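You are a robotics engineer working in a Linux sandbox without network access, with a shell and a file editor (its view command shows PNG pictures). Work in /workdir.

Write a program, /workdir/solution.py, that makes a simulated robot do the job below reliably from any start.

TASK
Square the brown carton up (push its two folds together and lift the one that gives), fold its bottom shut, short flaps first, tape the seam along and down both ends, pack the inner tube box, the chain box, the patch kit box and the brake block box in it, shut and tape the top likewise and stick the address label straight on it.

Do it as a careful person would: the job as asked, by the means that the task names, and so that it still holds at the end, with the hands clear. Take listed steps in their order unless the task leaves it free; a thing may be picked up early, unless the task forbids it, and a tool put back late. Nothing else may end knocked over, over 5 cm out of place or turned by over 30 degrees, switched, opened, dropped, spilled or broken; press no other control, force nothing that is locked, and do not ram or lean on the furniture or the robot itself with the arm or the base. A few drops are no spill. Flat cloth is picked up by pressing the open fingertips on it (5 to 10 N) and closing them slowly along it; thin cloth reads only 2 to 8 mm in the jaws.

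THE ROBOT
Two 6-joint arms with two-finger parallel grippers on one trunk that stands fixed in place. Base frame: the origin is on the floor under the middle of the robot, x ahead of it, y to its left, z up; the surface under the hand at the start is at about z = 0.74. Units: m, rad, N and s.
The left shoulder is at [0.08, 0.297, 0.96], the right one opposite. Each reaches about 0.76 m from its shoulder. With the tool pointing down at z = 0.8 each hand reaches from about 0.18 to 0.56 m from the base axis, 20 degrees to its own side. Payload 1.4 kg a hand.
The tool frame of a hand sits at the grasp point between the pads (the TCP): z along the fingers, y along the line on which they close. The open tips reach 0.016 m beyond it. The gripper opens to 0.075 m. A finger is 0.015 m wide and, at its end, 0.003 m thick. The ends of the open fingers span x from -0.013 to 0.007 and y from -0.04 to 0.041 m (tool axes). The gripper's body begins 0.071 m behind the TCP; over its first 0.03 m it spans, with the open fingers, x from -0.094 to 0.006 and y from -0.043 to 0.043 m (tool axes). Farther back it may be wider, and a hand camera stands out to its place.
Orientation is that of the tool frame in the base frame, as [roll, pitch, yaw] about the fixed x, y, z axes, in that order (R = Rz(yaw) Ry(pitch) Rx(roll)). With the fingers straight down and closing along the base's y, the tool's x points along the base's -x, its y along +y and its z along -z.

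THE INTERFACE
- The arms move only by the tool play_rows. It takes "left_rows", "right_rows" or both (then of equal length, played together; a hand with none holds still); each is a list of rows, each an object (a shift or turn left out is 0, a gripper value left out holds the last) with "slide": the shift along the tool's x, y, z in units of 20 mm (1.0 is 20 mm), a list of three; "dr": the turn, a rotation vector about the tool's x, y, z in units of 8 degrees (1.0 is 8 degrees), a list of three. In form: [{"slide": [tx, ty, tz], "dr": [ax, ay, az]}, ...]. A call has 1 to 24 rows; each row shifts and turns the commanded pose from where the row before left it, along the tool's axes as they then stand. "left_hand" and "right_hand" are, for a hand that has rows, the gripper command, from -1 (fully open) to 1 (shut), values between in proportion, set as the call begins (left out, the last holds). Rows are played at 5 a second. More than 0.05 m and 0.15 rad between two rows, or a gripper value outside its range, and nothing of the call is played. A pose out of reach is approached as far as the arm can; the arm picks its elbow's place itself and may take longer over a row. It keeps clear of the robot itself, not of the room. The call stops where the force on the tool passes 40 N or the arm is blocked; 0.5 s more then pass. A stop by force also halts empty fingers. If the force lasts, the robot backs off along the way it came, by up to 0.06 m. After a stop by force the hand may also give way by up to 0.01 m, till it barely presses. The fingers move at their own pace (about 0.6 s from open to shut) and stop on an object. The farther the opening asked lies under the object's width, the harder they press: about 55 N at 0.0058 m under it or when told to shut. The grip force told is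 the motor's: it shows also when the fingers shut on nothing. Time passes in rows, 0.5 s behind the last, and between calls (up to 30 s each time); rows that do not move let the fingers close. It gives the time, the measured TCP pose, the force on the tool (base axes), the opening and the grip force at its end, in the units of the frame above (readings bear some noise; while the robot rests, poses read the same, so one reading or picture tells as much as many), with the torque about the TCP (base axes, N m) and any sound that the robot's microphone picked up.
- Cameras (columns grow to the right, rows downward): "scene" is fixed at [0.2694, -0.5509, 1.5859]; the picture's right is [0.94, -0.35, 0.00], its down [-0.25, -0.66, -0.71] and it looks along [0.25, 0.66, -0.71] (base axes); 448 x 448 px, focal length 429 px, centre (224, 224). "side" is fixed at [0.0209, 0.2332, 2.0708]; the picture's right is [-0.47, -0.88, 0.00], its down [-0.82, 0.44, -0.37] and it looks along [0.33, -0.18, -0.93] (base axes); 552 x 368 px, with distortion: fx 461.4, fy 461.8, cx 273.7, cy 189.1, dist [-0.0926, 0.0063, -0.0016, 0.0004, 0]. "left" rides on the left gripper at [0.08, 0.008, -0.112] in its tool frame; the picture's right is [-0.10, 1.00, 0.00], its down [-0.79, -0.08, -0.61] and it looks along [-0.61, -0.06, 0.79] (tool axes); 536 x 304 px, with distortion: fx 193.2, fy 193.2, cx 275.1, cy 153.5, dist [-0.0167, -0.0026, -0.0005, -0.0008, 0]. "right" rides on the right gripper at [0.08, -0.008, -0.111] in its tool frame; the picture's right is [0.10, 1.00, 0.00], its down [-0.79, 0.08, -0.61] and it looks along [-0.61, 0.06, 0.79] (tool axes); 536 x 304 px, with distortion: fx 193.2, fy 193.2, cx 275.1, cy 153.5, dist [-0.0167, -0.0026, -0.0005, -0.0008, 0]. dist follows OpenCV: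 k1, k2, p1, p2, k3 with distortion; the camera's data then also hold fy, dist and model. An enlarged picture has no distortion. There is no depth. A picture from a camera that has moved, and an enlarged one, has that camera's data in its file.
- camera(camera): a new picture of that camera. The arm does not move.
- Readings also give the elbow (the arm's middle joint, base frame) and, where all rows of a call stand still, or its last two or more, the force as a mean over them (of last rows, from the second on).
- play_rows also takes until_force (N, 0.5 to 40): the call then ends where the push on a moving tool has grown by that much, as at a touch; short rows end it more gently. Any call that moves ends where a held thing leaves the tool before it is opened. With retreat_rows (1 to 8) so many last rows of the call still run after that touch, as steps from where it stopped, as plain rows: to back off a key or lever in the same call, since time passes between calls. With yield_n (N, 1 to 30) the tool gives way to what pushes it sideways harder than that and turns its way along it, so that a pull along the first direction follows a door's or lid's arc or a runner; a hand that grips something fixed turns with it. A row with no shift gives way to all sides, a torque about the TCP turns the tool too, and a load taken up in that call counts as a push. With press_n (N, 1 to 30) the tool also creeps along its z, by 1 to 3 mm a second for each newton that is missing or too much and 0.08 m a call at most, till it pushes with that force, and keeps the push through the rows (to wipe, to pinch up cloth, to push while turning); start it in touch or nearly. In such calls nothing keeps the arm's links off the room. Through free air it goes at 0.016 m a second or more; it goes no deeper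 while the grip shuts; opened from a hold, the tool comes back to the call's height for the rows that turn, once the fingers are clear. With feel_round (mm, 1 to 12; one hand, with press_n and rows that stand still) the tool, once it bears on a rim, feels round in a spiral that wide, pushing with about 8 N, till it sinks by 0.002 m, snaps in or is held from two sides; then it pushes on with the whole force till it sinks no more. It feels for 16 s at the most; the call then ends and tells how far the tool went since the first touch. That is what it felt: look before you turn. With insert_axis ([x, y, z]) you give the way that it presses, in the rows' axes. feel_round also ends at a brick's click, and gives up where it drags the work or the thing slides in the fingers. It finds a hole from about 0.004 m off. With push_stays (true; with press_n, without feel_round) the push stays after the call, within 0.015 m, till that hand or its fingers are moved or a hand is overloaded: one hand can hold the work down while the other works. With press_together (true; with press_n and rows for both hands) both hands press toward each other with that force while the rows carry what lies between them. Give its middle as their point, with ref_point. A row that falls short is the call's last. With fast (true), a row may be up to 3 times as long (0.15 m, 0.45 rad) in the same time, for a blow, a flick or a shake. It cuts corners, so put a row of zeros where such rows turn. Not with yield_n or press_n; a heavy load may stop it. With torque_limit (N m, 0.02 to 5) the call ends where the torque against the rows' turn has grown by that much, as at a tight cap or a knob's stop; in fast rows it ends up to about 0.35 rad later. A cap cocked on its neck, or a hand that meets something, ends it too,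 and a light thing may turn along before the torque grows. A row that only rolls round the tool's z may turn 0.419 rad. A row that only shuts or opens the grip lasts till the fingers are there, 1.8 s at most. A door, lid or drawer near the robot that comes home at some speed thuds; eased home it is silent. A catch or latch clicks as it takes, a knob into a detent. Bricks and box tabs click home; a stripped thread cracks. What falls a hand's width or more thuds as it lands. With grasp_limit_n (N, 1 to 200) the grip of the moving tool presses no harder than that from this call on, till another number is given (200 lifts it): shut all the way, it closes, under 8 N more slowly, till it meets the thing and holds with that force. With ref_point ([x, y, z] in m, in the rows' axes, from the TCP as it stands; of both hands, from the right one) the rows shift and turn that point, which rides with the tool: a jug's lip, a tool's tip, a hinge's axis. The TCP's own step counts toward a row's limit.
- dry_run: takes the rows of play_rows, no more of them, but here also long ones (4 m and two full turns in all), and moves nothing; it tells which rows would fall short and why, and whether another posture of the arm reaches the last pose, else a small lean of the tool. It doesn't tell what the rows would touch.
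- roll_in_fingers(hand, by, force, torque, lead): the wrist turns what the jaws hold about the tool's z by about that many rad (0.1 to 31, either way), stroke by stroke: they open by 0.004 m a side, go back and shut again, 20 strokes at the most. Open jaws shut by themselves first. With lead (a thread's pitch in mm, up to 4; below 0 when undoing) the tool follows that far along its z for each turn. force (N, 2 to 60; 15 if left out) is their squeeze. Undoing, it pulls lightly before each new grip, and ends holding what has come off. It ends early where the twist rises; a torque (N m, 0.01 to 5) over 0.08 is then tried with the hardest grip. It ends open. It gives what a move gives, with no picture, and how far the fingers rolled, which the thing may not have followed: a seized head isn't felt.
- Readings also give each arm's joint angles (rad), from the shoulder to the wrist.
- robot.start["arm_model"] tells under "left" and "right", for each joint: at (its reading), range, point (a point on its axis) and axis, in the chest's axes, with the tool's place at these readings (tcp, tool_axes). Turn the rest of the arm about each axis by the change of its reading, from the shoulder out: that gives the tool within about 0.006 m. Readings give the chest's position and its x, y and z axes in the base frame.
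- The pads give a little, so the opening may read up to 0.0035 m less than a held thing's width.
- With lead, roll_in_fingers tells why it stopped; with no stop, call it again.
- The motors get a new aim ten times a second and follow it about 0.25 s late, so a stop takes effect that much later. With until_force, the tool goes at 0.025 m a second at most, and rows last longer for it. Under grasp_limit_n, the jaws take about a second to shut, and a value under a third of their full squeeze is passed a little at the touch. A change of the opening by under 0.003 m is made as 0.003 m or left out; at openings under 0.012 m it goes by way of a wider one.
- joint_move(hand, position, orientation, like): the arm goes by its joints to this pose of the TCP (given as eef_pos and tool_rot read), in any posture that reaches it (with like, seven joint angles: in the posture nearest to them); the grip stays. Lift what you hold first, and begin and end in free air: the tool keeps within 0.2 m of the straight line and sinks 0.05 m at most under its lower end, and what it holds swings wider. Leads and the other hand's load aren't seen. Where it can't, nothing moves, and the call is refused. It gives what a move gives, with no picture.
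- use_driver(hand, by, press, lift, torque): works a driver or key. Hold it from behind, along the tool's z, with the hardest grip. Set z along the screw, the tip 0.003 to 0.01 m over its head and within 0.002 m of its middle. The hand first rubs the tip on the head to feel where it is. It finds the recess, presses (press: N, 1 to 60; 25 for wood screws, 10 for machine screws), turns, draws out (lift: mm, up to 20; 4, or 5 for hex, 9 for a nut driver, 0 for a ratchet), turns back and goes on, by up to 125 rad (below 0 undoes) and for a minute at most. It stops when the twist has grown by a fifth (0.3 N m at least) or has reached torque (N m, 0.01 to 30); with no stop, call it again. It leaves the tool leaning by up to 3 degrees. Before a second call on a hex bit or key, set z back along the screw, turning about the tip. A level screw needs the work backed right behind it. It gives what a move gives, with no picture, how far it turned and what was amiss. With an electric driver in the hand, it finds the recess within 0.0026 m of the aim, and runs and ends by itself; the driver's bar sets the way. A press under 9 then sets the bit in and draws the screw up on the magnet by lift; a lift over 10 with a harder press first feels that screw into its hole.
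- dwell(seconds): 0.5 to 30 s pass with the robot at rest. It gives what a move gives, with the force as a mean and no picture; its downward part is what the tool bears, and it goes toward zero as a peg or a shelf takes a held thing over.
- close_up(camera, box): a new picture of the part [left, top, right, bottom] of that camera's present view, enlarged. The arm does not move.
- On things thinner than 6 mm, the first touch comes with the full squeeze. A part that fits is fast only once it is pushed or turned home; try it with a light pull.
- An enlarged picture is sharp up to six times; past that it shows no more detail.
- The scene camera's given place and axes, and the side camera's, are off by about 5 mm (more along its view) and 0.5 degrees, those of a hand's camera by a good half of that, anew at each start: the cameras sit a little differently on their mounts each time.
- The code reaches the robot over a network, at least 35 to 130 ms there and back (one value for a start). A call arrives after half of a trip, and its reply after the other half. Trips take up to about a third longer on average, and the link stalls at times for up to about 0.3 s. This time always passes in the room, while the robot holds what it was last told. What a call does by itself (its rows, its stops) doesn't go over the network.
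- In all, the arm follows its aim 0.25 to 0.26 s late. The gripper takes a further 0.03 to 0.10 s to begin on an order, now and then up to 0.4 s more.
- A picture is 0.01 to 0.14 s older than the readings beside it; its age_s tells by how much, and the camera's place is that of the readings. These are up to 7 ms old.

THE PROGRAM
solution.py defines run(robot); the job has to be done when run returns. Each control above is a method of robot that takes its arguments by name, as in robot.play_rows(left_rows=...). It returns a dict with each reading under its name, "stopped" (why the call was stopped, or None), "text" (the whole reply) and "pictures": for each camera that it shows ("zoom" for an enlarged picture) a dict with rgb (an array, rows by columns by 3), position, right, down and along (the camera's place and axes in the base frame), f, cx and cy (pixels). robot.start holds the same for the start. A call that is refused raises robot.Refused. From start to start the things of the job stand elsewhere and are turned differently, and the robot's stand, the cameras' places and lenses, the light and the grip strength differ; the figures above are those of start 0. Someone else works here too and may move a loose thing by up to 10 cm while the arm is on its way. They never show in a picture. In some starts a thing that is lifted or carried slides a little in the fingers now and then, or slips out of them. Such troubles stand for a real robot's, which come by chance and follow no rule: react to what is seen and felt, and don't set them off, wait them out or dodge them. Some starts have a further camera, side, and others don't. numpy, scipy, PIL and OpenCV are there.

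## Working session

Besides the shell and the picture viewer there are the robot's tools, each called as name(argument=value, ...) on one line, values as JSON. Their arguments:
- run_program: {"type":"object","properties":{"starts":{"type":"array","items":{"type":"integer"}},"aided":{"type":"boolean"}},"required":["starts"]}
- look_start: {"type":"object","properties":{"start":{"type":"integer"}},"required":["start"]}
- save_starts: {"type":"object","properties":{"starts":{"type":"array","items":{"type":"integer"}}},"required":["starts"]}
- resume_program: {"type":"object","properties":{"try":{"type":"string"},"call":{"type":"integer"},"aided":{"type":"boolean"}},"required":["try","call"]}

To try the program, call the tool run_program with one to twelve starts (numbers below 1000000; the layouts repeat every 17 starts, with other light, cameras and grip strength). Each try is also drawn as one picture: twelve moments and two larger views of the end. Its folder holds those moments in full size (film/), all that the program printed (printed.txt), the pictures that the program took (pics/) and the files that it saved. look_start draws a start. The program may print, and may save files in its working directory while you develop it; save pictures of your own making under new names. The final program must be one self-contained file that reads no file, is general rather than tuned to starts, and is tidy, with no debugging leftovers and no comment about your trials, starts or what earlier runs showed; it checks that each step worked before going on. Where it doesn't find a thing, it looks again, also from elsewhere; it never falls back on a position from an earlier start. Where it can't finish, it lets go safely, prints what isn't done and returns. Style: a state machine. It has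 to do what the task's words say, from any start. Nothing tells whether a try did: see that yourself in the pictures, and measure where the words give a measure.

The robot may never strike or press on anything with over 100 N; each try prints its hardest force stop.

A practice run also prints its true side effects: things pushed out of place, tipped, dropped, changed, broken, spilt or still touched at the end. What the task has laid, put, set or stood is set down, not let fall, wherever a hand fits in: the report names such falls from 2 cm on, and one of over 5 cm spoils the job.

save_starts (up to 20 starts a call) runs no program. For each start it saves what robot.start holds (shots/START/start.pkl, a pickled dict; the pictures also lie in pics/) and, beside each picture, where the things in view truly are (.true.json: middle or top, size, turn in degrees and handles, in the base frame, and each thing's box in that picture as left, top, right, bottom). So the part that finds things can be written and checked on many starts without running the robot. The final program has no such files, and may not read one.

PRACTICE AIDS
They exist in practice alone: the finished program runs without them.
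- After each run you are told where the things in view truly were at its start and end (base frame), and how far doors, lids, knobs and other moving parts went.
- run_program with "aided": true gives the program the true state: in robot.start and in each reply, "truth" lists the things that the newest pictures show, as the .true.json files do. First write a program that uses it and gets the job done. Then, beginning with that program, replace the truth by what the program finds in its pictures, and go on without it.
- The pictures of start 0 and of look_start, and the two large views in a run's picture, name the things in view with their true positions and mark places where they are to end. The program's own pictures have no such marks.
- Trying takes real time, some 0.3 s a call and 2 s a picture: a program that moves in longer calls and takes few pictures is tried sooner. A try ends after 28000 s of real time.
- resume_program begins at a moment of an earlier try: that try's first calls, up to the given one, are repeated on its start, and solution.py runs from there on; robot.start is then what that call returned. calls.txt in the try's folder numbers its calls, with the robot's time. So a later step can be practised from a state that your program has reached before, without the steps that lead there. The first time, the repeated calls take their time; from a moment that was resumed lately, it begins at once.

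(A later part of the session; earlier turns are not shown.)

```bash
cd /workdir; sed -n 1,420p src/60_steps.py
```

```text
# ---------------------------------------------------------------- the job

Held = namedtuple('Held', 'name hold home')
FOLD_RISES = (0, 0.0015, -0.001, 0.0025, -0.002)    # heights at which the right fold is tried, from its middle
CREEP = 0.02    # how far the flat carton goes to the left as it is opened
SQUARE = 68     # the corner angle from which the carton can be stood up
TRACKS = (0, 0.007, -0.007)     # how far beside the seam the roller is aimed, in turn, until the tape takes
TRIES = 12      # how often a state may come round without the job getting on


def grip_for(name):
    """How hard a thing is gripped, in N."""
    return 15 if name in SLOTS else 200


class Job:
    """The state machine. Each state is a method that does one step, checks it, and gives the next state."""

    def __init__(self, robot):
        self.hands = Hands(robot)
        self.left, self.right = self.hands.arms
        self.world = World()
        self.eyes = Eyes(self.hands, self.world)
        self.held = {}              # by arm
        self.gun_home = None        # where the gun lay before it was taken
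        self.gun_ready = None       # where it was laid for taping
        self.intended = []          # the pose that the carton is being carried to
        self.shifts = 0             # how often it has been shifted since it was last tipped
        self.rises = cycle(FOLD_RISES)
        self.seam = None            # the aim with which the left hand holds the long flaps down
        self.track = 0              # how far beside the seam the roller is aimed
        self.passes = Counter()     # how often each end has been gone over with the gun
        self.first = None           # the long flap that is to be folded first
        self.pinching = set()       # the arms that have a long flap between their jaws
        self.taped = set()
        self.unpacked = list(SLOTS)
        self.label_spot = None      # where on the lid the label was laid
        self.labelled = False
        self.doubts = []            # what has been left although it was not seen to be right

    def run(self):
        state, visits = self.survey, Counter()
        while state:
            key = state, len(self.taped), len(self.unpacked)
            visits[key] += 1
            state = self.attempt(state if visits[key] <= TRIES else self.finish)

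    def attempt(self, state):
        try:
            return state()
        except Trouble as trouble:
            print(f'{state.__name__}: {trouble}')
            return self.retrieve_gun if self.seam and isinstance(trouble, Slip) else self.take_stock

    def survey(self):
        self.eyes.survey()
        return self.lay_gun_ready

    def take_stock(self):
        """After trouble: let go, look at everything anew, and tell from that which step is due."""
        world, eyes = self.world, self.eyes
        if not eyes.surveyed:
            return self.survey
        self.seam = None
        self.let_go(self.hands.arms, keep='label')
        pictures = eyes.look_round(world.carton.centre, world.everything() + sprung_back(world.carton).blocks(), 2)
        eyes.seek('carton', [world.carton, *self.intended, sprung_back(world.carton)], pictures)
        self.intended = []
        for name in [name for name in ('gun', *SLOTS) if name in world.things]:
            if world.carton.holds(eyes.seek(name, [world.things[name]], pictures, TUMBLED).centre) and name in SLOTS:
                self.note_packed(name)
        if TOP not in self.taped and not self.gun_is_ready():
            return self.lay_gun_ready
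        return self.step_due()

    def step_due(self):
        carton, end = self.world.carton, self.end_in_work()
        if not carton.upper_end():
            return self.stand_up if carton.corner > SQUARE else self.square_up if carton.corner > 12 else self.open_up
        if carton.upper_end() != end:
            return self.lay_on_side
        if self.held:
            within_reach = laying_plan(self.world, self.hands.arms, carton, self.held[self.left].hold)[1] < TIGHT
            return self.lay_label if within_reach else self.draw_carton
        if end not in self.taped and carton.is_shut():
            return self.check_tape
        if carton.is_loose() and abs(carton.corner - 90) > 10 or not self.workable(carton):
            return self.true_up if carton.is_loose() else self.stand_up
        if end == TOP and self.unpacked:
            return self.pack
        if end not in self.taped:
            return self.fold_again if min(carton.flaps[side, end] for side in SHORT_SIDES) > 78 else self.fold_short_flaps
        return self.return_gun if self.gun_home else self.press_label if self.label_spot else self.take_label

    def finish(self):
        try:
            self.let_go(self.hands.arms)
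        except Trouble as trouble:
            print(f'letting go: {trouble}')
        undone = [f'shutting and taping the {name}' for end, name in ((BOTTOM, 'bottom'), (TOP, 'top')) if end not in self.taped]
        undone += [f'packing the {name}' for name in self.unpacked]
        undone += ['putting the tape gun back'] * bool(self.gun_home) + ['sticking the label on'] * (not self.labelled)
        print('Not done: ' + ', '.join(undone + self.doubts) if undone + self.doubts else 'Done.')

    # ---- what the states share

    def end_in_work(self):
        return TOP if BOTTOM in self.taped else BOTTOM

    def limit(self):
        """The cost from which work is put off until the carton stands better; a tight fit will do if shifting does not help."""
        return TIGHT if self.shifts < 2 else UNFIT

    def work_on(self, carton):
        return work_left(self.world, self.hands.arms, carton, self.unpacked * (carton.upper_end() == TOP), TOP in self.taped)

    def workable(self, carton, limit=None):
        return strain(self.work_on(carton)) < (limit or self.limit())

    def approach(self, name, plan, opening):
        """Bring hands to the first of their planned aims; give the rest, fitted to a last look at the thing."""
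        thing = self.world.things[name]
        for _ in range(4):
            paths = plan(thing)
            for arm, path in paths.items():
                self.hands.travel(arm, path[0], self.world.everything(), opening)
            self.hands.settle(*paths)
            before, thing = thing, self.eyes.find(name)
            if apart(before, thing) < 0.012:
                return [[carried(aim, before, thing) for aim in path] for path in paths.values()]
        raise Trouble(f'the {name} does not stay where it was seen')

    def stand_back(self, *arms):
        """Take hands up and out of the way; one that the other bars goes after it."""
        for arm in arms[:-1]:
            with suppress(Trouble):
                self.hands.travel(arm, arm.raised(), self.world.everything())
        for arm in arms[::-1]:
            self.hands.travel(arm, arm.raised(), self.world.everything())

    def note_held(self, arm, name, hold, home):
        self.held[arm] = Held(name, hold, home)
        arm.load(hold, *load_of(name, home))

    def note_gripped(self, arm, name, at):
        thing = self.world.things.pop(name)
        self.note_held(arm, name, carried(arm.measured(at), thing, ORIGIN), thing)

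    def note_laid(self, arm, pose):
        self.world.things[self.held.pop(arm).name] = pose
        arm.unload()

    def check_hold(self, arm):
        """The hold that a hand now has on its thing, which may have slid in the fingers."""
        name, hold, home = self.held[arm]
        arm.unload()
        self.note_held(arm, name, self.eyes.find_held(arm, name, hold, home), home)
        return self.held[arm].hold

    def release(self, arm, way, goal, play):
        """Take the held thing along a way and down onto its goal, open the jaws by some play, and come back."""
        hands = self.hands
        for aim in way:
            hands.move({arm: aim}, step=0.015)
            hands.settle(arm)
        depth = hands.feel_ahead(arm, -UP, 1.2 * FEEL_FROM, FEEL_FROM / 5)
        self.note_laid(arm, goal)
        hands.move({arm: shifted(way[-1], -depth * UP, -1.5 * UP)}, step=0.005)
        hands.grip(arm, min(OPEN, hands.width(arm) + play))
        hands.move({arm: way[::-1]}, step=0.015)

    def put_down(self, arm, goal, height=0.07):
        """Lay the held thing on the table, coming down from this height."""
        hands, world, (name, hold, _) = self.hands, self.world, self.held[arm]
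        hands.travel(arm, shifted(placed(hold, goal), height * UP), world.everything())
        aim = placed(self.check_hold(arm), goal)
        way = [shifted(aim, above * UP) for above in (height, FEEL_FROM)]
        self.release(arm, best_of([(way, way_cost(arm, way, world.all_but()))], f'put the {name} down'), goal, 0.024)
        hands.move({arm: shifted(aim, 0.08 * UP)})
        return self.eyes.find(name)

    def draw_back(self, arm):
        """Take a hand off a flap or out of the open carton, or ease one that is close to something back along its fingers."""
        here, carton = arm.measured(TIP), self.world.things.get('carton')
        if arm in self.pinching:
            self.slip_off(arm)
        elif carton and self.unpacked and carton.holds(here.point):
            way_out = [aim for aim in way_in(arm, here, carton.floor())[::-1] if aim.point[2] >= here.point[2]]
            self.hands.move({arm: way_out}, step=0.012)
        elif carton and clearance(*arm.spheres(arm.true_joints(arm.read)), self.world.everything()) < 0.015:
            away = 0.015 * unit(here.point - carton.centre) + 0.01 * UP - 0.035 * here.axes[:, 2] * (arm not in self.held)
            self.hands.move({arm: [here, shifted(here, away)]}, step=0.01)

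    def let_go(self, arms, keep=None):
        """Draw hands off whatever they touch, lay down what they hold, and raise them."""
        hands, world = self.hands, self.world
        for arm, (name, hold, home) in list(self.held.items()):
            if name != 'label' and hands.grip(arm, 0, grip_for(name)) < 0.012:
                fallen = pose_held(arm, hold, home)
                self.note_laid(arm, home._replace(centre=vec(*fallen.centre[:2], home.centre[2]),
                                                  axes=turn(UP, bearing(fallen.axes[:, 0]))))
        for arm in arms:
            if arm not in self.held and hands.bites(arm):
                hands.grip(arm, min(OPEN, hands.width(arm) + 0.018))
        for arm in arms:
            with suppress(Trouble):
                self.draw_back(arm)
        self.stand_back(*[arm for arm in arms if arm not in self.held])
        for arm, (name, hold, home) in list(self.held.items()):
            if name != 'label':
                self.put_down(arm, free_place(world, arm, name, hold, home))
            elif name != keep:
                hands.travel(arm, label_aim(home, hold, *LABEL_DOWN[0]), world.everything())
                self.release(arm, [label_aim(home, hold, *place) for place in LABEL_DOWN[:-1]], home, 0.008)
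            self.stand_back(arm)
        hands.caution = 0.0

    # ---- the gun

    def take_gun(self, holds, costs):
        """Grip the gun by the best of some holds, given what each costs in the work that follows."""
        def plan(gun):
            aim = placed(best_of(zip(holds, costs + gun_costs(self.world, self.right, gun, holds)), 'take the gun'), gun)
            return {self.right: [shifted(aim, 0.07 * UP), aim]}

        way, = self.approach('gun', plan, GUN_JAWS)
        self.hands.move({self.right: way}, step=0.015)
        self.hands.settle(self.right)
        if not 0.017 < self.hands.grip(self.right, 0) < 0.027:
            raise Trouble('the jaws missed the handle of the gun')
        self.gun_home = self.gun_home or self.world.things['gun']
        self.note_gripped(self.right, 'gun', ZERO)

    def move_gun(self, goal):
        """Lift the gun a little and lay it down nearby; tell how far from its goal it comes to lie."""
        self.take_gun(GUN_HOLDS, np.arange(len(GUN_HOLDS)) / 4 + gun_costs(self.world, self.right, goal, GUN_HOLDS))
        self.hands.move({self.right: shifted(self.right.aim, 0.03 * UP)}, step=0.012)
        return apart(self.put_down(self.right, goal, 0.03), goal)

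    def gun_is_ready(self):
        return self.gun_ready and apart(self.world.things['gun'], self.gun_ready) < 0.03

    def lay_gun_ready(self):
        if self.move_gun(gun_aside(self.world, self.right, self.world.things['gun'])) > 0.04:
            raise Trouble('the gun does not lie where it was laid')
        self.gun_ready = self.world.things['gun']
        return self.tape if self.seam else self.step_due()

    def retrieve_gun(self):
        """Get the gun ready to be gripped anew, while the left hand goes on holding the seam."""
        self.hands.move({self.left: self.seam}, step=0.008)
        self.let_go([self.right])
        gun = self.world.things['gun']
        self.eyes.seek('gun', [gun], self.eyes.look_round(gun.centre, self.world.everything(), 2), TUMBLED)
        return self.tape if self.gun_is_ready() else self.lay_gun_ready

    def return_gun(self):
        if self.move_gun(self.gun_home) > 0.03:
            raise Trouble('the gun is not back in its place')
        self.gun_home = None
        return self.take_label

    # ---- squaring up

    def slide_flat(self):
        """Press the carton flat and slide it, if need be, to where both hands get at its folds; tell if it fell short."""
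        world, arms, carton = self.world, self.hands.arms, self.world.carton
        options = []
        for ahead, left, part in zip(*grid(np.arange(-0.12, 0.13, 0.03), np.arange(-0.18, 0.1, 0.03), (0, 0.5, 1))):
            pose = carton.changed(carton.centre + vec(ahead, left, 0),
                                  turn(UP, part * (90 - bearing(carton.along()))) @ carton.axes)
            way = apart(pose, carton)
            options.append((pose, 400 * (pose.centre[0] - WORK_SPOT[0]) ** 2 + 10 * way + 2 * (way > 0.003)))

        def rate(pose):
            cost = fold_spot(world, arms, opened(pose, 2), CREEP)[1]
            return pose, cost + (cost < UNFIT and squaring_plan(world, arms, opened(slid_along(pose, CREEP), 28))[1] / 2)

        goal = best_of([search(options, rate, 3, None)], 'reach the folds')
        if apart(goal, carton) <= 0.003:
            return False

        def plan(lying):
            flat, rise = opened(lying, 2), WIDTH * np.sin(lying.corner * DEG)
            return {arm: best_of([drag_plan(arm, flat.centre + 0.13 * arm.side * flat.along() + 0.005 * UP, flat, opened(goal, 2),
                                            world.clutter(), 5, rise * (0.75 - arm.side / 4))], 'slide the carton') for arm in arms}

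        self.hands.move(dict(zip(arms, self.approach('carton', plan, 0))), step=0.012)
        return apart(self.eyes.find('carton', goal), goal) > 0.005

    def squeeze_folds(self):
        """Feel for the two folds, push them together and lift the right one; tell whether the carton opened."""
        hands, world, left, right = self.hands, self.world, self.left, self.right
        spot, backs, heights = None, dict.fromkeys(hands.arms, 0.012), dict.fromkeys(hands.arms, 0)

        def plan(flat):
            nonlocal spot
            spot = best_of([fold_spot(world, hands.arms, flat)], 'reach the folds')
            return {arm: [fold_aim(arm, flat, spot, 2, 0, backs[arm], 0.03)] for arm in hands.arms}

        def on_fold(arm, corner, squeeze, back=0.0, above=0.0):
            aim = fold_aim(arm, carton, spot, corner, squeeze, backs[arm] + back, heights[arm] + above)
            return aim._replace(force=aim.force - 3 * UP * (arm is left and not above))

        def on_folds(*moments):
            return {arm: [on_fold(arm, *moment) for moment in moments] for arm in hands.arms}

        self.approach('carton', plan, 0)
        carton = world.carton
        heights = hands.feel_table({arm: on_fold(arm, 0, 0) for arm in hands.arms})
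        heights[right] += next(self.rises)
        hands.move({left: on_fold(left, 2, 0), right: on_fold(right, 2, 0, -0.008, 0.001)}, step=0.005)
        hands.settle(right, within=0.001)
        backs[right] -= 0.008 + hands.feel_ahead(right, carton.along(), 0.04, 0.002)
        if backs[right] < -0.032:
            raise Trouble('the fingertips did not meet the folds')
        hands.move({right: on_fold(right, 2, 0, 0.002)})
        hands.settle(right, within=0.0007, tries=4)
        hands.move(on_folds((2, 0, -0.001), (2, 3), (2, 19)), step=0.006)
        hands.move(on_folds((14, 19)), step=0.004)
        pushed = slid_along(carton, backs[left])
        if self.eyes.find('carton', opened(pushed, 14), tilted(opened(pushed, 2), 5), opened(pushed, 2)).corner < 7:
            hands.move(on_folds((2, 19), (2, 0, 0.01, 0.012), (2, 0, 0.012, 0.03)), step=0.008)
            self.eyes.find('carton', opened(pushed, 2))
            return False
        hands.move(on_folds(*[(angle, max(3, 190 / angle)) for angle in np.linspace(14, 90, 9)]), step=0.008)
        hands.move(on_folds(*[(angle, 1) for angle in range(80, 20, -10)], (27, 0, 0.03, 0.004)), step=0.012)
        return self.eyes.find('carton', opened(pushed, 27)).corner > 12

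    def open_up(self):
        """Open the flat carton at its folds, which have to be met to a millimetre or two."""
        for _ in range(3):
            if not self.slide_flat():
                break
        if not any(self.squeeze_folds() for _ in range(2)):
            raise Trouble('neither fold gives')
        return self.square_up

    def square_up(self):
        """Take the opened carton well past square, for it springs back by some fifty degrees."""
        hands, world, left, right, square = self.hands, self.world, self.left, self.right, None

        def plan(carton):
            nonlocal square
            ways, square = best_of([squaring_plan(world, hands.arms, carton)], 'reach the folds')
            return ways

        if squaring_plan(world, hands.arms, world.carton)[1] >= 4 * TIGHT:
            self.slide_flat()
            return self.step_due()
        stopping, pushing = self.approach('carton', plan, 0)
        hands.grip(right, ASTRIDE)
        self.intended = [square]
        hands.move({left: stopping[:10], right: pushing[:10]}, step=0.008)
        hands.move({left: stopping[10:]}, step=0.015)
        hands.move({right: pushing[10:13]}, step=0.008)
        hands.move({right: pushing[13:]}, step=0.006)
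        if self.eyes.find('carton', square, opened(square, 50)).corner < SQUARE:
            raise Trouble('the carton does not stay square')
        return self.stand_up

    # ---- turning the carton

    def carry(self, goal, tip=0):
        """Squeeze the carton between the fingertips, tip it about its long axis, and set it down at a goal."""
        hands, world = self.hands, self.world

        def plan(carton):
            return {arm: best_of([squeeze_plan(world, arm, tipping(carton, goal, tip))], 'turn the carton')
                    for arm in hands.arms}

        paths = dict(zip(hands.arms, self.approach('carton', plan, 0)))
        if world.carton.corner < SQUARE:
            raise Trouble('the carton has not stayed square')
        self.intended = [tipping(world.carton, goal, tip)[-1].resting()]
        self.shifts = 0 if tip else self.shifts + 1
        hands.move({arm: path[:3] for arm, path in paths.items()}, step=0.005)
        hands.move({arm: path[3:-3] for arm, path in paths.items()}, step=0.01)
        hands.move({arm: path[-3:] for arm, path in paths.items()}, step=0.006)
        return self.eyes.find('carton', *self.intended, world.carton.toward(goal, 1))

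    def places(self, carton):
        """Poses on the table that have room for this carton, each with a cost for lying far from the best."""
        course = WORK_COURSE + carton.course() - carton.squared().course()
        poses = [carton.at(WORK_SPOT + 0.02 * vec(ahead, left), course + more)
                 for ahead, left, more in product(range(-3, 6), range(-3, 4), (-4, 0, 4))]
        return [(pose, 40 * norm(pose.centre[:2] - WORK_SPOT) + 0.15 * abs(pose.course() - course))
                for pose in poses if self.world.has_room_for(pose, 0.02)]

    def work_place(self, carton, cost_of_getting):
        """The best of the places to which this carton can be got and where the next work can be done on it."""
        def rate(pose):
            return pose, strain([lambda: cost_of_getting(pose)] + self.work_on(pose))

        return best_of([search(self.places(carton), rate, 0)], 'work on the carton')

    def lay_on_side(self):
        """Tip the standing carton onto a wall, where it can then be stood on its other end."""
        world, arms, carton = self.world, self.hands.arms, self.world.carton

        def rate(option):
            pose, tip = option
            return option, (carrying_cost(world, arms, carton, pose, tip)
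                            + carrying_cost(world, arms, pose, pose.tipped(tip), tip))

        options = [((pose, tip), cost) for tip in (90, -90) for pose, cost in self.places(carton.tipped(tip))]
        if self.carry(*best_of([search(options, rate, 6)], 'turn the carton')).upper_end():
            raise Trouble('the carton did not lie down')
        return self.stand_up

    def stand_up(self):
        """Stand the carton with the right end up, at a place where the next work can be done on it."""
        world, carton, tip = self.world, self.world.carton, tip_for(self.world.carton, self.end_in_work())
        goal = self.work_place(carton.tipped(tip), lambda pose: carrying_cost(world, self.hands.arms, carton, pose, tip))
        if self.carry(goal, tip).upper_end() != self.end_in_work():
            raise Trouble('the carton does not stand as it should')
        return self.step_due()

    def true_up(self):
        """Take the standing tube by its short flaps, and draw it square and to a place where it can be shut."""
```

```bash
cd /workdir; sed -n 421,790p src/60_steps.py
```

```text
        hands, world = self.hands, self.world
        goal = self.work_place(world.carton.squared(), lambda pose: truing_plan(world, hands.arms, world.carton, pose)[1])
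        paths = dict(zip(hands.arms, self.approach('carton', lambda carton: best_of(
            [truing_plan(world, hands.arms, carton, goal)], 'square the carton'), 0.034)))
        hands.move({arm: path[:2] for arm, path in paths.items()}, step=0.012)
        if min(hands.grip(arm, 0) for arm in paths) < 0.0012:
            raise Trouble('the jaws missed a flap')
        self.intended = [goal]
        self.shifts += 1
        hands.move({arm: path[2:-1] for arm, path in paths.items()}, step=0.008)
        hands.move({}, grip=dict.fromkeys(paths, 0.025), rest=3)
        hands.move({arm: path[-1] for arm, path in paths.items()})
        self.eyes.find('carton', goal)
        return self.step_due()

    # ---- shutting an end

    def fold_short_flaps(self):
        """Fold both short flaps in at once, then let the left jaws hold both down."""
        hands, world, left, right = self.hands, self.world, self.left, self.right
        side, end = world.carton.left_side(), world.carton.upper_end()

        def plan(carton):
            if not self.workable(carton, UNFIT):
                raise Trouble('the carton cannot be shut where it stands')
            self.first = min(LONG_SIDES, key=lambda first: shutting_cost(world, left, right, carton, first))
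            spanning = swept(left, span_plan(world, left, carton.squared(), self.first)[0][-1:], OPEN)
            return {left: best_of([short_flap_plan(world, left, carton, side)], 'fold a flap'),
                    right: best_of([short_flap_plan(world, right, carton, 2 - side, spanning)], 'fold a flap')}

        left_way, right_way = self.approach('carton', plan, 0)
        hands.move({left: left_way, right: right_way}, step=0.008)
        hands.move({left: left_way[-3:3:-1]})
        carton = self.eyes.confirm(world.carton.squared().bent([side], 60).bent([2 - side], 102), 0.035)
        span = best_of([span_plan(world, left, carton, self.first)], 'hold the short flaps')
        hands.travel(left, span[0], world.everything(), OPEN)
        hands.settle(left)
        hands.move({left: span}, step=0.008)
        hands.move({right: shifted(right.aim, 0.03 * UP - 0.07 * right.aim.axes[:, 2])})
        carton = self.eyes.confirm(carton.bent(SHORT_SIDES, 95))
        if min(carton.flaps[k, end] for k in SHORT_SIDES) < 80:
            raise Trouble('a short flap sprang up')
        return self.fold_long_flaps

    def pinch(self, arm, side, plan):
        """Take a long flap between the jaws; give the aims that bend it and draw off it."""
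        others = self.hands.spheres_of_other(arm)
        way, = self.approach('carton', lambda carton: {arm: best_of(
            [plan(self.world, arm, carton, side, others)], 'bend a flap')}, 0.034)
        self.hands.move({arm: way[:2]}, step=0.012)
        if self.hands.grip(arm, 0) < 0.0012:
            raise Trouble('the jaws missed a flap')
        self.pinching.add(arm)
        return way[2:]

    def slip_off(self, arm):
        self.pinching.remove(arm)
        self.hands.grip(arm, 0.022)
        self.hands.move({arm: slip_off_plan(self.world, arm, self.world.carton, arm.aim)[0]}, step=0.01)

    def fold_long_flaps(self):
        """Bend the long flaps in; the right jaws bend the first over the held short ones, and keep hold of it."""
        hands, world, left, right = self.hands, self.world, self.left, self.right
        first, second, end = self.first, 4 - self.first, world.carton.upper_end()
        way = self.pinch(right, first, first_bend_plan)
        hands.move({right: way[:-2]}, step=0.008)
        if left.aim.force.any():
            hands.move({left: shifted(left.aim, 0.1 * UP + 0.01 * world.carton.wall(second).axes[:, 0])})
        hands.move({right: way[-1]}, step=0.008)
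        self.eyes.find('carton', world.carton.bent([first], FIRST_BEND).bent(SHORT_SIDES, 88))
        way = self.pinch(left, second, second_bend_plan)
        hands.move({left: way[:-1]}, step=0.008)
        hands.grip(left, 0.025)
        hands.move({left: way[-1]})
        self.pinching.remove(left)
        self.eyes.find('carton', world.carton.bent([second], 30))
        return self.hold_seam

    def fold_again(self):
        """Go on from long flaps that have been let go of."""
        carton = self.world.carton
        if carton.is_shut(47):
            return self.hold_seam
        self.first = min(LONG_SIDES, key=lambda first: long_flaps_cost(self.world, *self.hands.arms, carton, first))
        return self.fold_long_flaps

    def hold_seam(self):
        """Press both long flaps down with the left jaws, which take the first one over from the right."""
        hands, world, left, right = self.hands, self.world, self.left, self.right
        carton = world.carton
        taping = swept(with_gun(right, TAPING_HOLDS[3]), [roller_aim(TAPING_HOLDS[3], carton.lid(), *TAPE_OVER[-1])])
        way, openings = best_of([seam_plan(world, left, carton, hands.spheres_of_other(left), taping)], 'hold the seam')
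        hands.travel(left, way[0], world.everything(), openings[0])
        hands.settle(left)
        for i, (aim, opening) in enumerate(zip(way[1:], openings[1:])):
            if i == 4 and right in self.pinching:
                self.slip_off(right)
            hands.move({left: aim}, step=0.008, grip={left: opening})
        shortfall = (left.measured(left.aim.at).point - left.aim.point)[2]
        if shortfall > 0.01 or not self.eyes.find('carton', carton.bent(range(4), 90)).is_shut():
            raise Trouble('the long flaps did not go down')
        self.seam = left.aim
        return self.tape

    def rolling(self, *places):
        """The aims that put the gun's roller at places on the carton."""
        lid = self.world.carton.lid()
        lid = lid._replace(centre=lid.centre + self.track * lid.axes[:, 1])
        return [roller_aim(self.held[self.right].hold, lid, *place) for place in places]

    def roll(self, places, shift=ZERO):
        """Take the roller through places, shifted in the lid's frame; give where in that frame it has come to."""
        lid, right = self.world.carton.lid(), self.right
        self.hands.move({right: [shifted(aim, lid.axes @ shift, aim.force) for aim in self.rolling(*places)]}, step=0.007)
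        return (right.measured(right.aim.at).point - lid.centre) @ lid.axes

    def taping_slope(self):
        return best_of([taping_plan(self.world, *self.hands.arms, self.world.carton.lid(), [self.held[self.right].hold])],
                       'tape the seam')[1]

    def start_tape(self, track):
        """Roll up the right end wall and along half of the seam; tell by the sound whether the tape took."""
        hands, self.track = self.hands, track
        hands.move({self.right: self.rolling(TAPE_BEFORE)}, step=0.012)
        hands.settle(self.right)
        hands.listen()
        wall = self.roll(TAPE_UP)[0]
        if abs(wall + WALL_RUN) > 0.015:
            raise Trouble('the roller did not meet the end wall')
        if 'rip' not in hands.listen():
            return False
        if not any(self.roll([place])[0] > wall + 0.016 for place in TAPE_CLIMB) or self.roll(TAPE_OVER)[0] < -0.04:
            raise Trouble('the roller did not get over the edge')
        sounds = hands.listen()
        if 'rip' in sounds and 'snap' not in sounds:
            return True
        self.roll(TAPE_BACK)
        return False

    def tape(self):
        """Take the gun and start the tape, while the left hand holds the seam."""
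        hands, world, left, right = self.hands, self.world, self.left, self.right
        costs = vec(*[taping_plan(world, left, right, world.carton.lid(), [hold])[1] for hold in TAPING_HOLDS])
        self.take_gun(TAPING_HOLDS, costs + 0.1 * np.minimum(maximum_filter1d(costs, 3), TIGHT))    # the hold may come out askew
        gripped = self.held[right]
        hands.move({right: shifted(right.aim, 0.08 * UP)}, step=0.015)
        self.approach('carton', lambda carton: {right: self.rolling(TAPE_BEFORE)}, None)
        if norm(rotation_vector(gripped.hold.axes.T @ self.check_hold(right).axes)) > 6 * DEG:
            raise Slip('the gun has turned in the fingers')
        self.note_held(right, *gripped)     # while nothing has slid, this is truer than what the picture tells
        self.taping_slope()
        if not any(map(self.start_tape, np.roll(TRACKS, -self.passes[world.carton.upper_end()]))):
            raise Trouble('the tape does not take')
        return self.tape_far_end

    def tape_far_end(self):
        """Roll on along the seam and down the left end wall, where the left hand braces the carton, and tear the tape off."""
        hands, world, left, right = self.hands, self.world, self.left, self.right
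        carton, slope, self.seam = world.carton, self.taping_slope(), None
        hands.move({left: [shifted(left.aim, ZERO), shifted(left.aim, 0.03 * UP + 0.05 * carton.along())]}, step=0.012)
        self.stand_back(left)
        if not self.eyes.confirm(carton).is_shut():
            raise Trouble('the carton did not stay shut')
        felt = np.clip(self.roll(tape_along(slope))[2] - ROLLER_RADIUS, -0.01, 0.008) * UP
        (over, brace), = self.approach('carton', lambda carton: {left: best_of([brace_plan(
            world, left, carton.lid(), swept(right, self.rolling(*tape_braced(slope))))], 'brace the carton')}, 0)
        hands.move({left: [shifted(brace, ZERO), brace]}, step=0.006)
        hands.listen()
        self.roll(tape_to_edge(slope)[1:], felt)
        if 'rip' not in hands.listen():
            self.roll(tape_to_edge(slope), felt - 0.005 * UP)
        self.roll(tape_round(slope)[:1], felt)
        if all(self.roll(tape_round(slope, beyond)[1:], felt)[2] > felt[2] for beyond in (0.008, 0.016, 0.026)):
            raise Trouble('the roller did not get over the edge')
        if self.roll(tape_down(slope), felt)[2] > felt[2] - 0.03:
            raise Trouble('the roller did not get down the end wall')
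        self.passes[carton.upper_end()] += 1
        hands.move({left: [shifted(brace, ZERO), over]}, step=0.01)
        self.stand_back(left)
        hands.move({right: self.rolling(*TAPE_OFF)}, step=0.015)
        self.put_down(right, self.held[right].home)
        return self.check_tape

    def check_tape(self):
        """See that the tape runs along the seam and down both end walls; else go over it again."""
        world, eyes = self.world, self.eyes
        self.stand_back(*self.hands.arms)
        carton = eyes.find('carton')
        shows = eyes.tape_shows()
        if shows[TAPE_FACES[:, 2] > 0].mean() < 0.15:
            world.things['carton'] = sprung_back(carton)
            eyes.find('carton')
            return self.step_due()
        if not shows.all():
            if self.passes[carton.upper_end()] < len(TRACKS):
                return self.hold_seam if self.workable(carton) else self.stand_up
            self.doubts.append('taping a seam without a gap')
        self.taped.add(carton.upper_end())
        world.things['carton'] = carton.bent(range(4), 90).changed(corner=90)
        return self.return_gun if TOP in self.taped else self.lay_on_side

    # ---- packing

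    def note_packed(self, name):
        del self.world.things[name]
        self.unpacked.remove(name)

    def take_box(self, name):
        """Grip a box and lift it; give the arm, and the place on the table that the box goes to, if any."""
        hands, world, half = self.hands, self.world, self.world.things[name].half
        arm = place = None

        def plan(box):
            nonlocal arm, place
            arm, hold, place = best_of([pack_plan(world, hands.arms, name)], f'pack the {name}')
            self.stand_back(hands.other(arm))
            return {arm: [shifted(placed(hold, box), 0.05 * UP), placed(hold, box)]}

        way, = self.approach(name, plan, jaws_for(world.things[name]))
        hands.move({arm: way}, step=0.012)
        hands.settle(arm)
        if abs(hands.grip(arm, 0, grip_for(name)) - 2 * half[1]) > 0.006:
            raise Trouble(f'the jaws missed the {name}')
        self.note_gripped(arm, name, TIP)
        hands.move({arm: shifted(arm.aim, 0.05 * UP)}, step=0.015)
        return arm, place

    def fetch_box(self):
        """Draw the next box out from where the jaws cannot get at it."""
        hands, name = self.hands, self.unpacked[0]
        arm = goal = None

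        def plan(box):
            nonlocal arm, goal
            arm, way, goal = best_of([fetch_plan(self.world, hands.arms, arm, name) for arm in hands.arms], f'fetch the {name}')
            self.stand_back(hands.other(arm))
            return {arm: way}

        way, = self.approach(name, plan, 0)
        hands.move({arm: way}, step=0.008)
        if apart(self.world.things[name], self.eyes.find(name, goal)) < 0.015:
            raise Trouble(f'the {name} did not come along')
        self.eyes.confirm(self.world.carton)
        return self.pack

    def pack(self):
        """Lay the next box in the carton, or else where the hand that packs it can get at it."""
        world, name = self.world, self.unpacked[0]
        inside = slot_costs(world, packer_of(self.hands.arms, name), world.carton, name).min()
        if inside >= self.limit():
            return self.stand_up
        if pack_plan(world, self.hands.arms, name)[1] >= inside + TIGHT:
            return self.fetch_box
        arm, place = self.take_box(name)
        if place:
            self.put_down(arm, place)
            return self.pack

        def slot():
            way_round = turn(UP, 180 * (self.held[arm].hold.axes[0, 0] * arm.side < 0))
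            return moved(SLOTS[name]._replace(axes=way_round), ORIGIN, world.carton.floor())

        def plan(carton):
            hold = self.held[arm].hold
            way = way_in(arm, placed(hold, slot()), carton.floor())
            return {arm: best_of([(way, slot_costs(world, arm, carton, name, stack([hold]), 0.004)[0])], f'pack the {name}')}

        self.approach('carton', plan, None)
        self.check_hold(arm)
        self.release(arm, plan(world.carton)[arm][:-1], slot(), 0.011)
        if not self.eyes.find('carton').holds(self.eyes.find(name).centre):
            raise Trouble(f'the {name} is not in the carton')
        self.note_packed(name)
        self.stand_back(arm)
        return self.pack if self.unpacked else self.step_due()

    # ---- the label

    def take_label(self):
        """Pinch the end of the label that stands out of the feeder, and draw the label off."""
        hands, world, left, hold = self.hands, self.world, self.left, None

        def plan(label):
            nonlocal hold
            hold, way = best_of([peeling_plan(world, hands.arms, world.carton)], 'take the label')
            return {left: way}

        def pinched(aim):
            hands.move({left: aim}, grip={left: 0.014}, rest=2)
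            with suppress(Trouble):     # the first touch on so thin a thing may trip the force stop
                hands.grip(left, 0)
            return hands.grip(left, 0) < 0.001

        self.stand_back(self.right)
        if not self.workable(self.eyes.find('carton')):
            return self.stand_up
        way, = self.approach('label', plan, 0.025)
        hands.move({left: way[:2]}, step=0.008)
        hands.settle(left)
        if not any(pinched(shifted(way[1], -back * world.things['label'].axes[:, 0])) for back in (0, 0.004, 0.008)):
            raise Trouble('the jaws caught the lip of the feeder')
        self.note_held(left, 'label', hold, world.things.pop('label'))
        hands.move({left: way[2]}, step=0.006)
        home = self.held[left].home
        if self.eyes.sight('label', [home], self.eyes.glance(home.centre, 0.12), ZERO).trusted():
            self.note_laid(left, home)
            raise Trouble('the label stayed in the feeder')
        return self.lay_label

    def draw_carton(self):
        """With the label in the left hand, draw the carton by its lid to where the label can be laid."""
        hands, world, hold = self.hands, self.world, self.held[self.left].hold
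        poses = [world.carton.at(vec(x, y), world.carton.course()) for x, y in
                 zip(*grid(np.arange(0.28, 0.52, 0.03), np.arange(-0.24, 0.1, 0.04)))]
        goal = best_of([(pose, laying_plan(world, hands.arms, pose, hold)[1] + UNFIT * (not world.has_room_for(pose)))
                        for pose in poses], 'lay the label')
        way, = self.approach('carton', lambda carton: {self.right: best_of(
            [drag_plan(self.right, carton.lid().centre, carton, goal, world.clutter(), 10)], 'draw the carton')}, 0)
        hands.move({self.right: way}, step=0.008)
        self.eyes.find('carton', goal)
        self.stand_back(self.right)
        return self.lay_label

    def lay_label(self):
        """Lay the label on the lid, hanging end first, and let go of it while the other hand holds that end down."""
        hands, world, left, right = self.hands, self.world, self.left, self.right
        way, = self.approach('carton', lambda carton: {left: best_of(
            [laying_plan(world, hands.arms, carton, self.held[left].hold)], 'lay the label')}, None)
        hands.move({left: way[:1]})
        hands.settle(left)
        hands.move({left: way[1:5]}, step=0.005)
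        left.unload()
        dab = best_of([dab_plan(world, right, label_place(world.carton), 0.035, hands.spheres_of_other(right))], 'press the label')
        hands.travel(right, dab[0], world.everything(), 0)
        hands.settle(right)
        hands.move({right: dab[1:3]}, step=0.006)
        hands.move({left: way[5]}, grip={left: 0.008}, rest=2)
        del self.held[left]
        self.label_spot = moved(label_place(world.carton), world.carton.lid(), ORIGIN)
        hands.move({left: way[6]}, step=0.006)
        hands.move({left: way[7]})
        hands.move({right: dab[3:]}, step=0.01)
        return self.press_label

    def press_label(self):
        """Press the label on from end to end, and see that it lies straight."""
        hands, world, right = self.hands, self.world, self.right

        def label():
            return moved(self.label_spot, ORIGIN, world.carton.lid())

        self.stand_back(self.left)
        for along in (0.038, 0, -0.038):
            way, = self.approach('carton', lambda carton: {right: best_of([dab_plan(world, right, label(), along)], 'press the label')}, 0)
            hands.move({right: way}, step=0.008)
        seen = self.eyes.find('label', label())
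        del world.things['label']
        self.labelled = abs(wrap(bearing(seen.axes[:, 0]) - world.carton.course(), 180)) < 8
        return self.finish


def run(robot):
    Job(robot).run()
```

```bash
sleep 420; cat /tmp/mockall.txt
```

```text
(no output)
```

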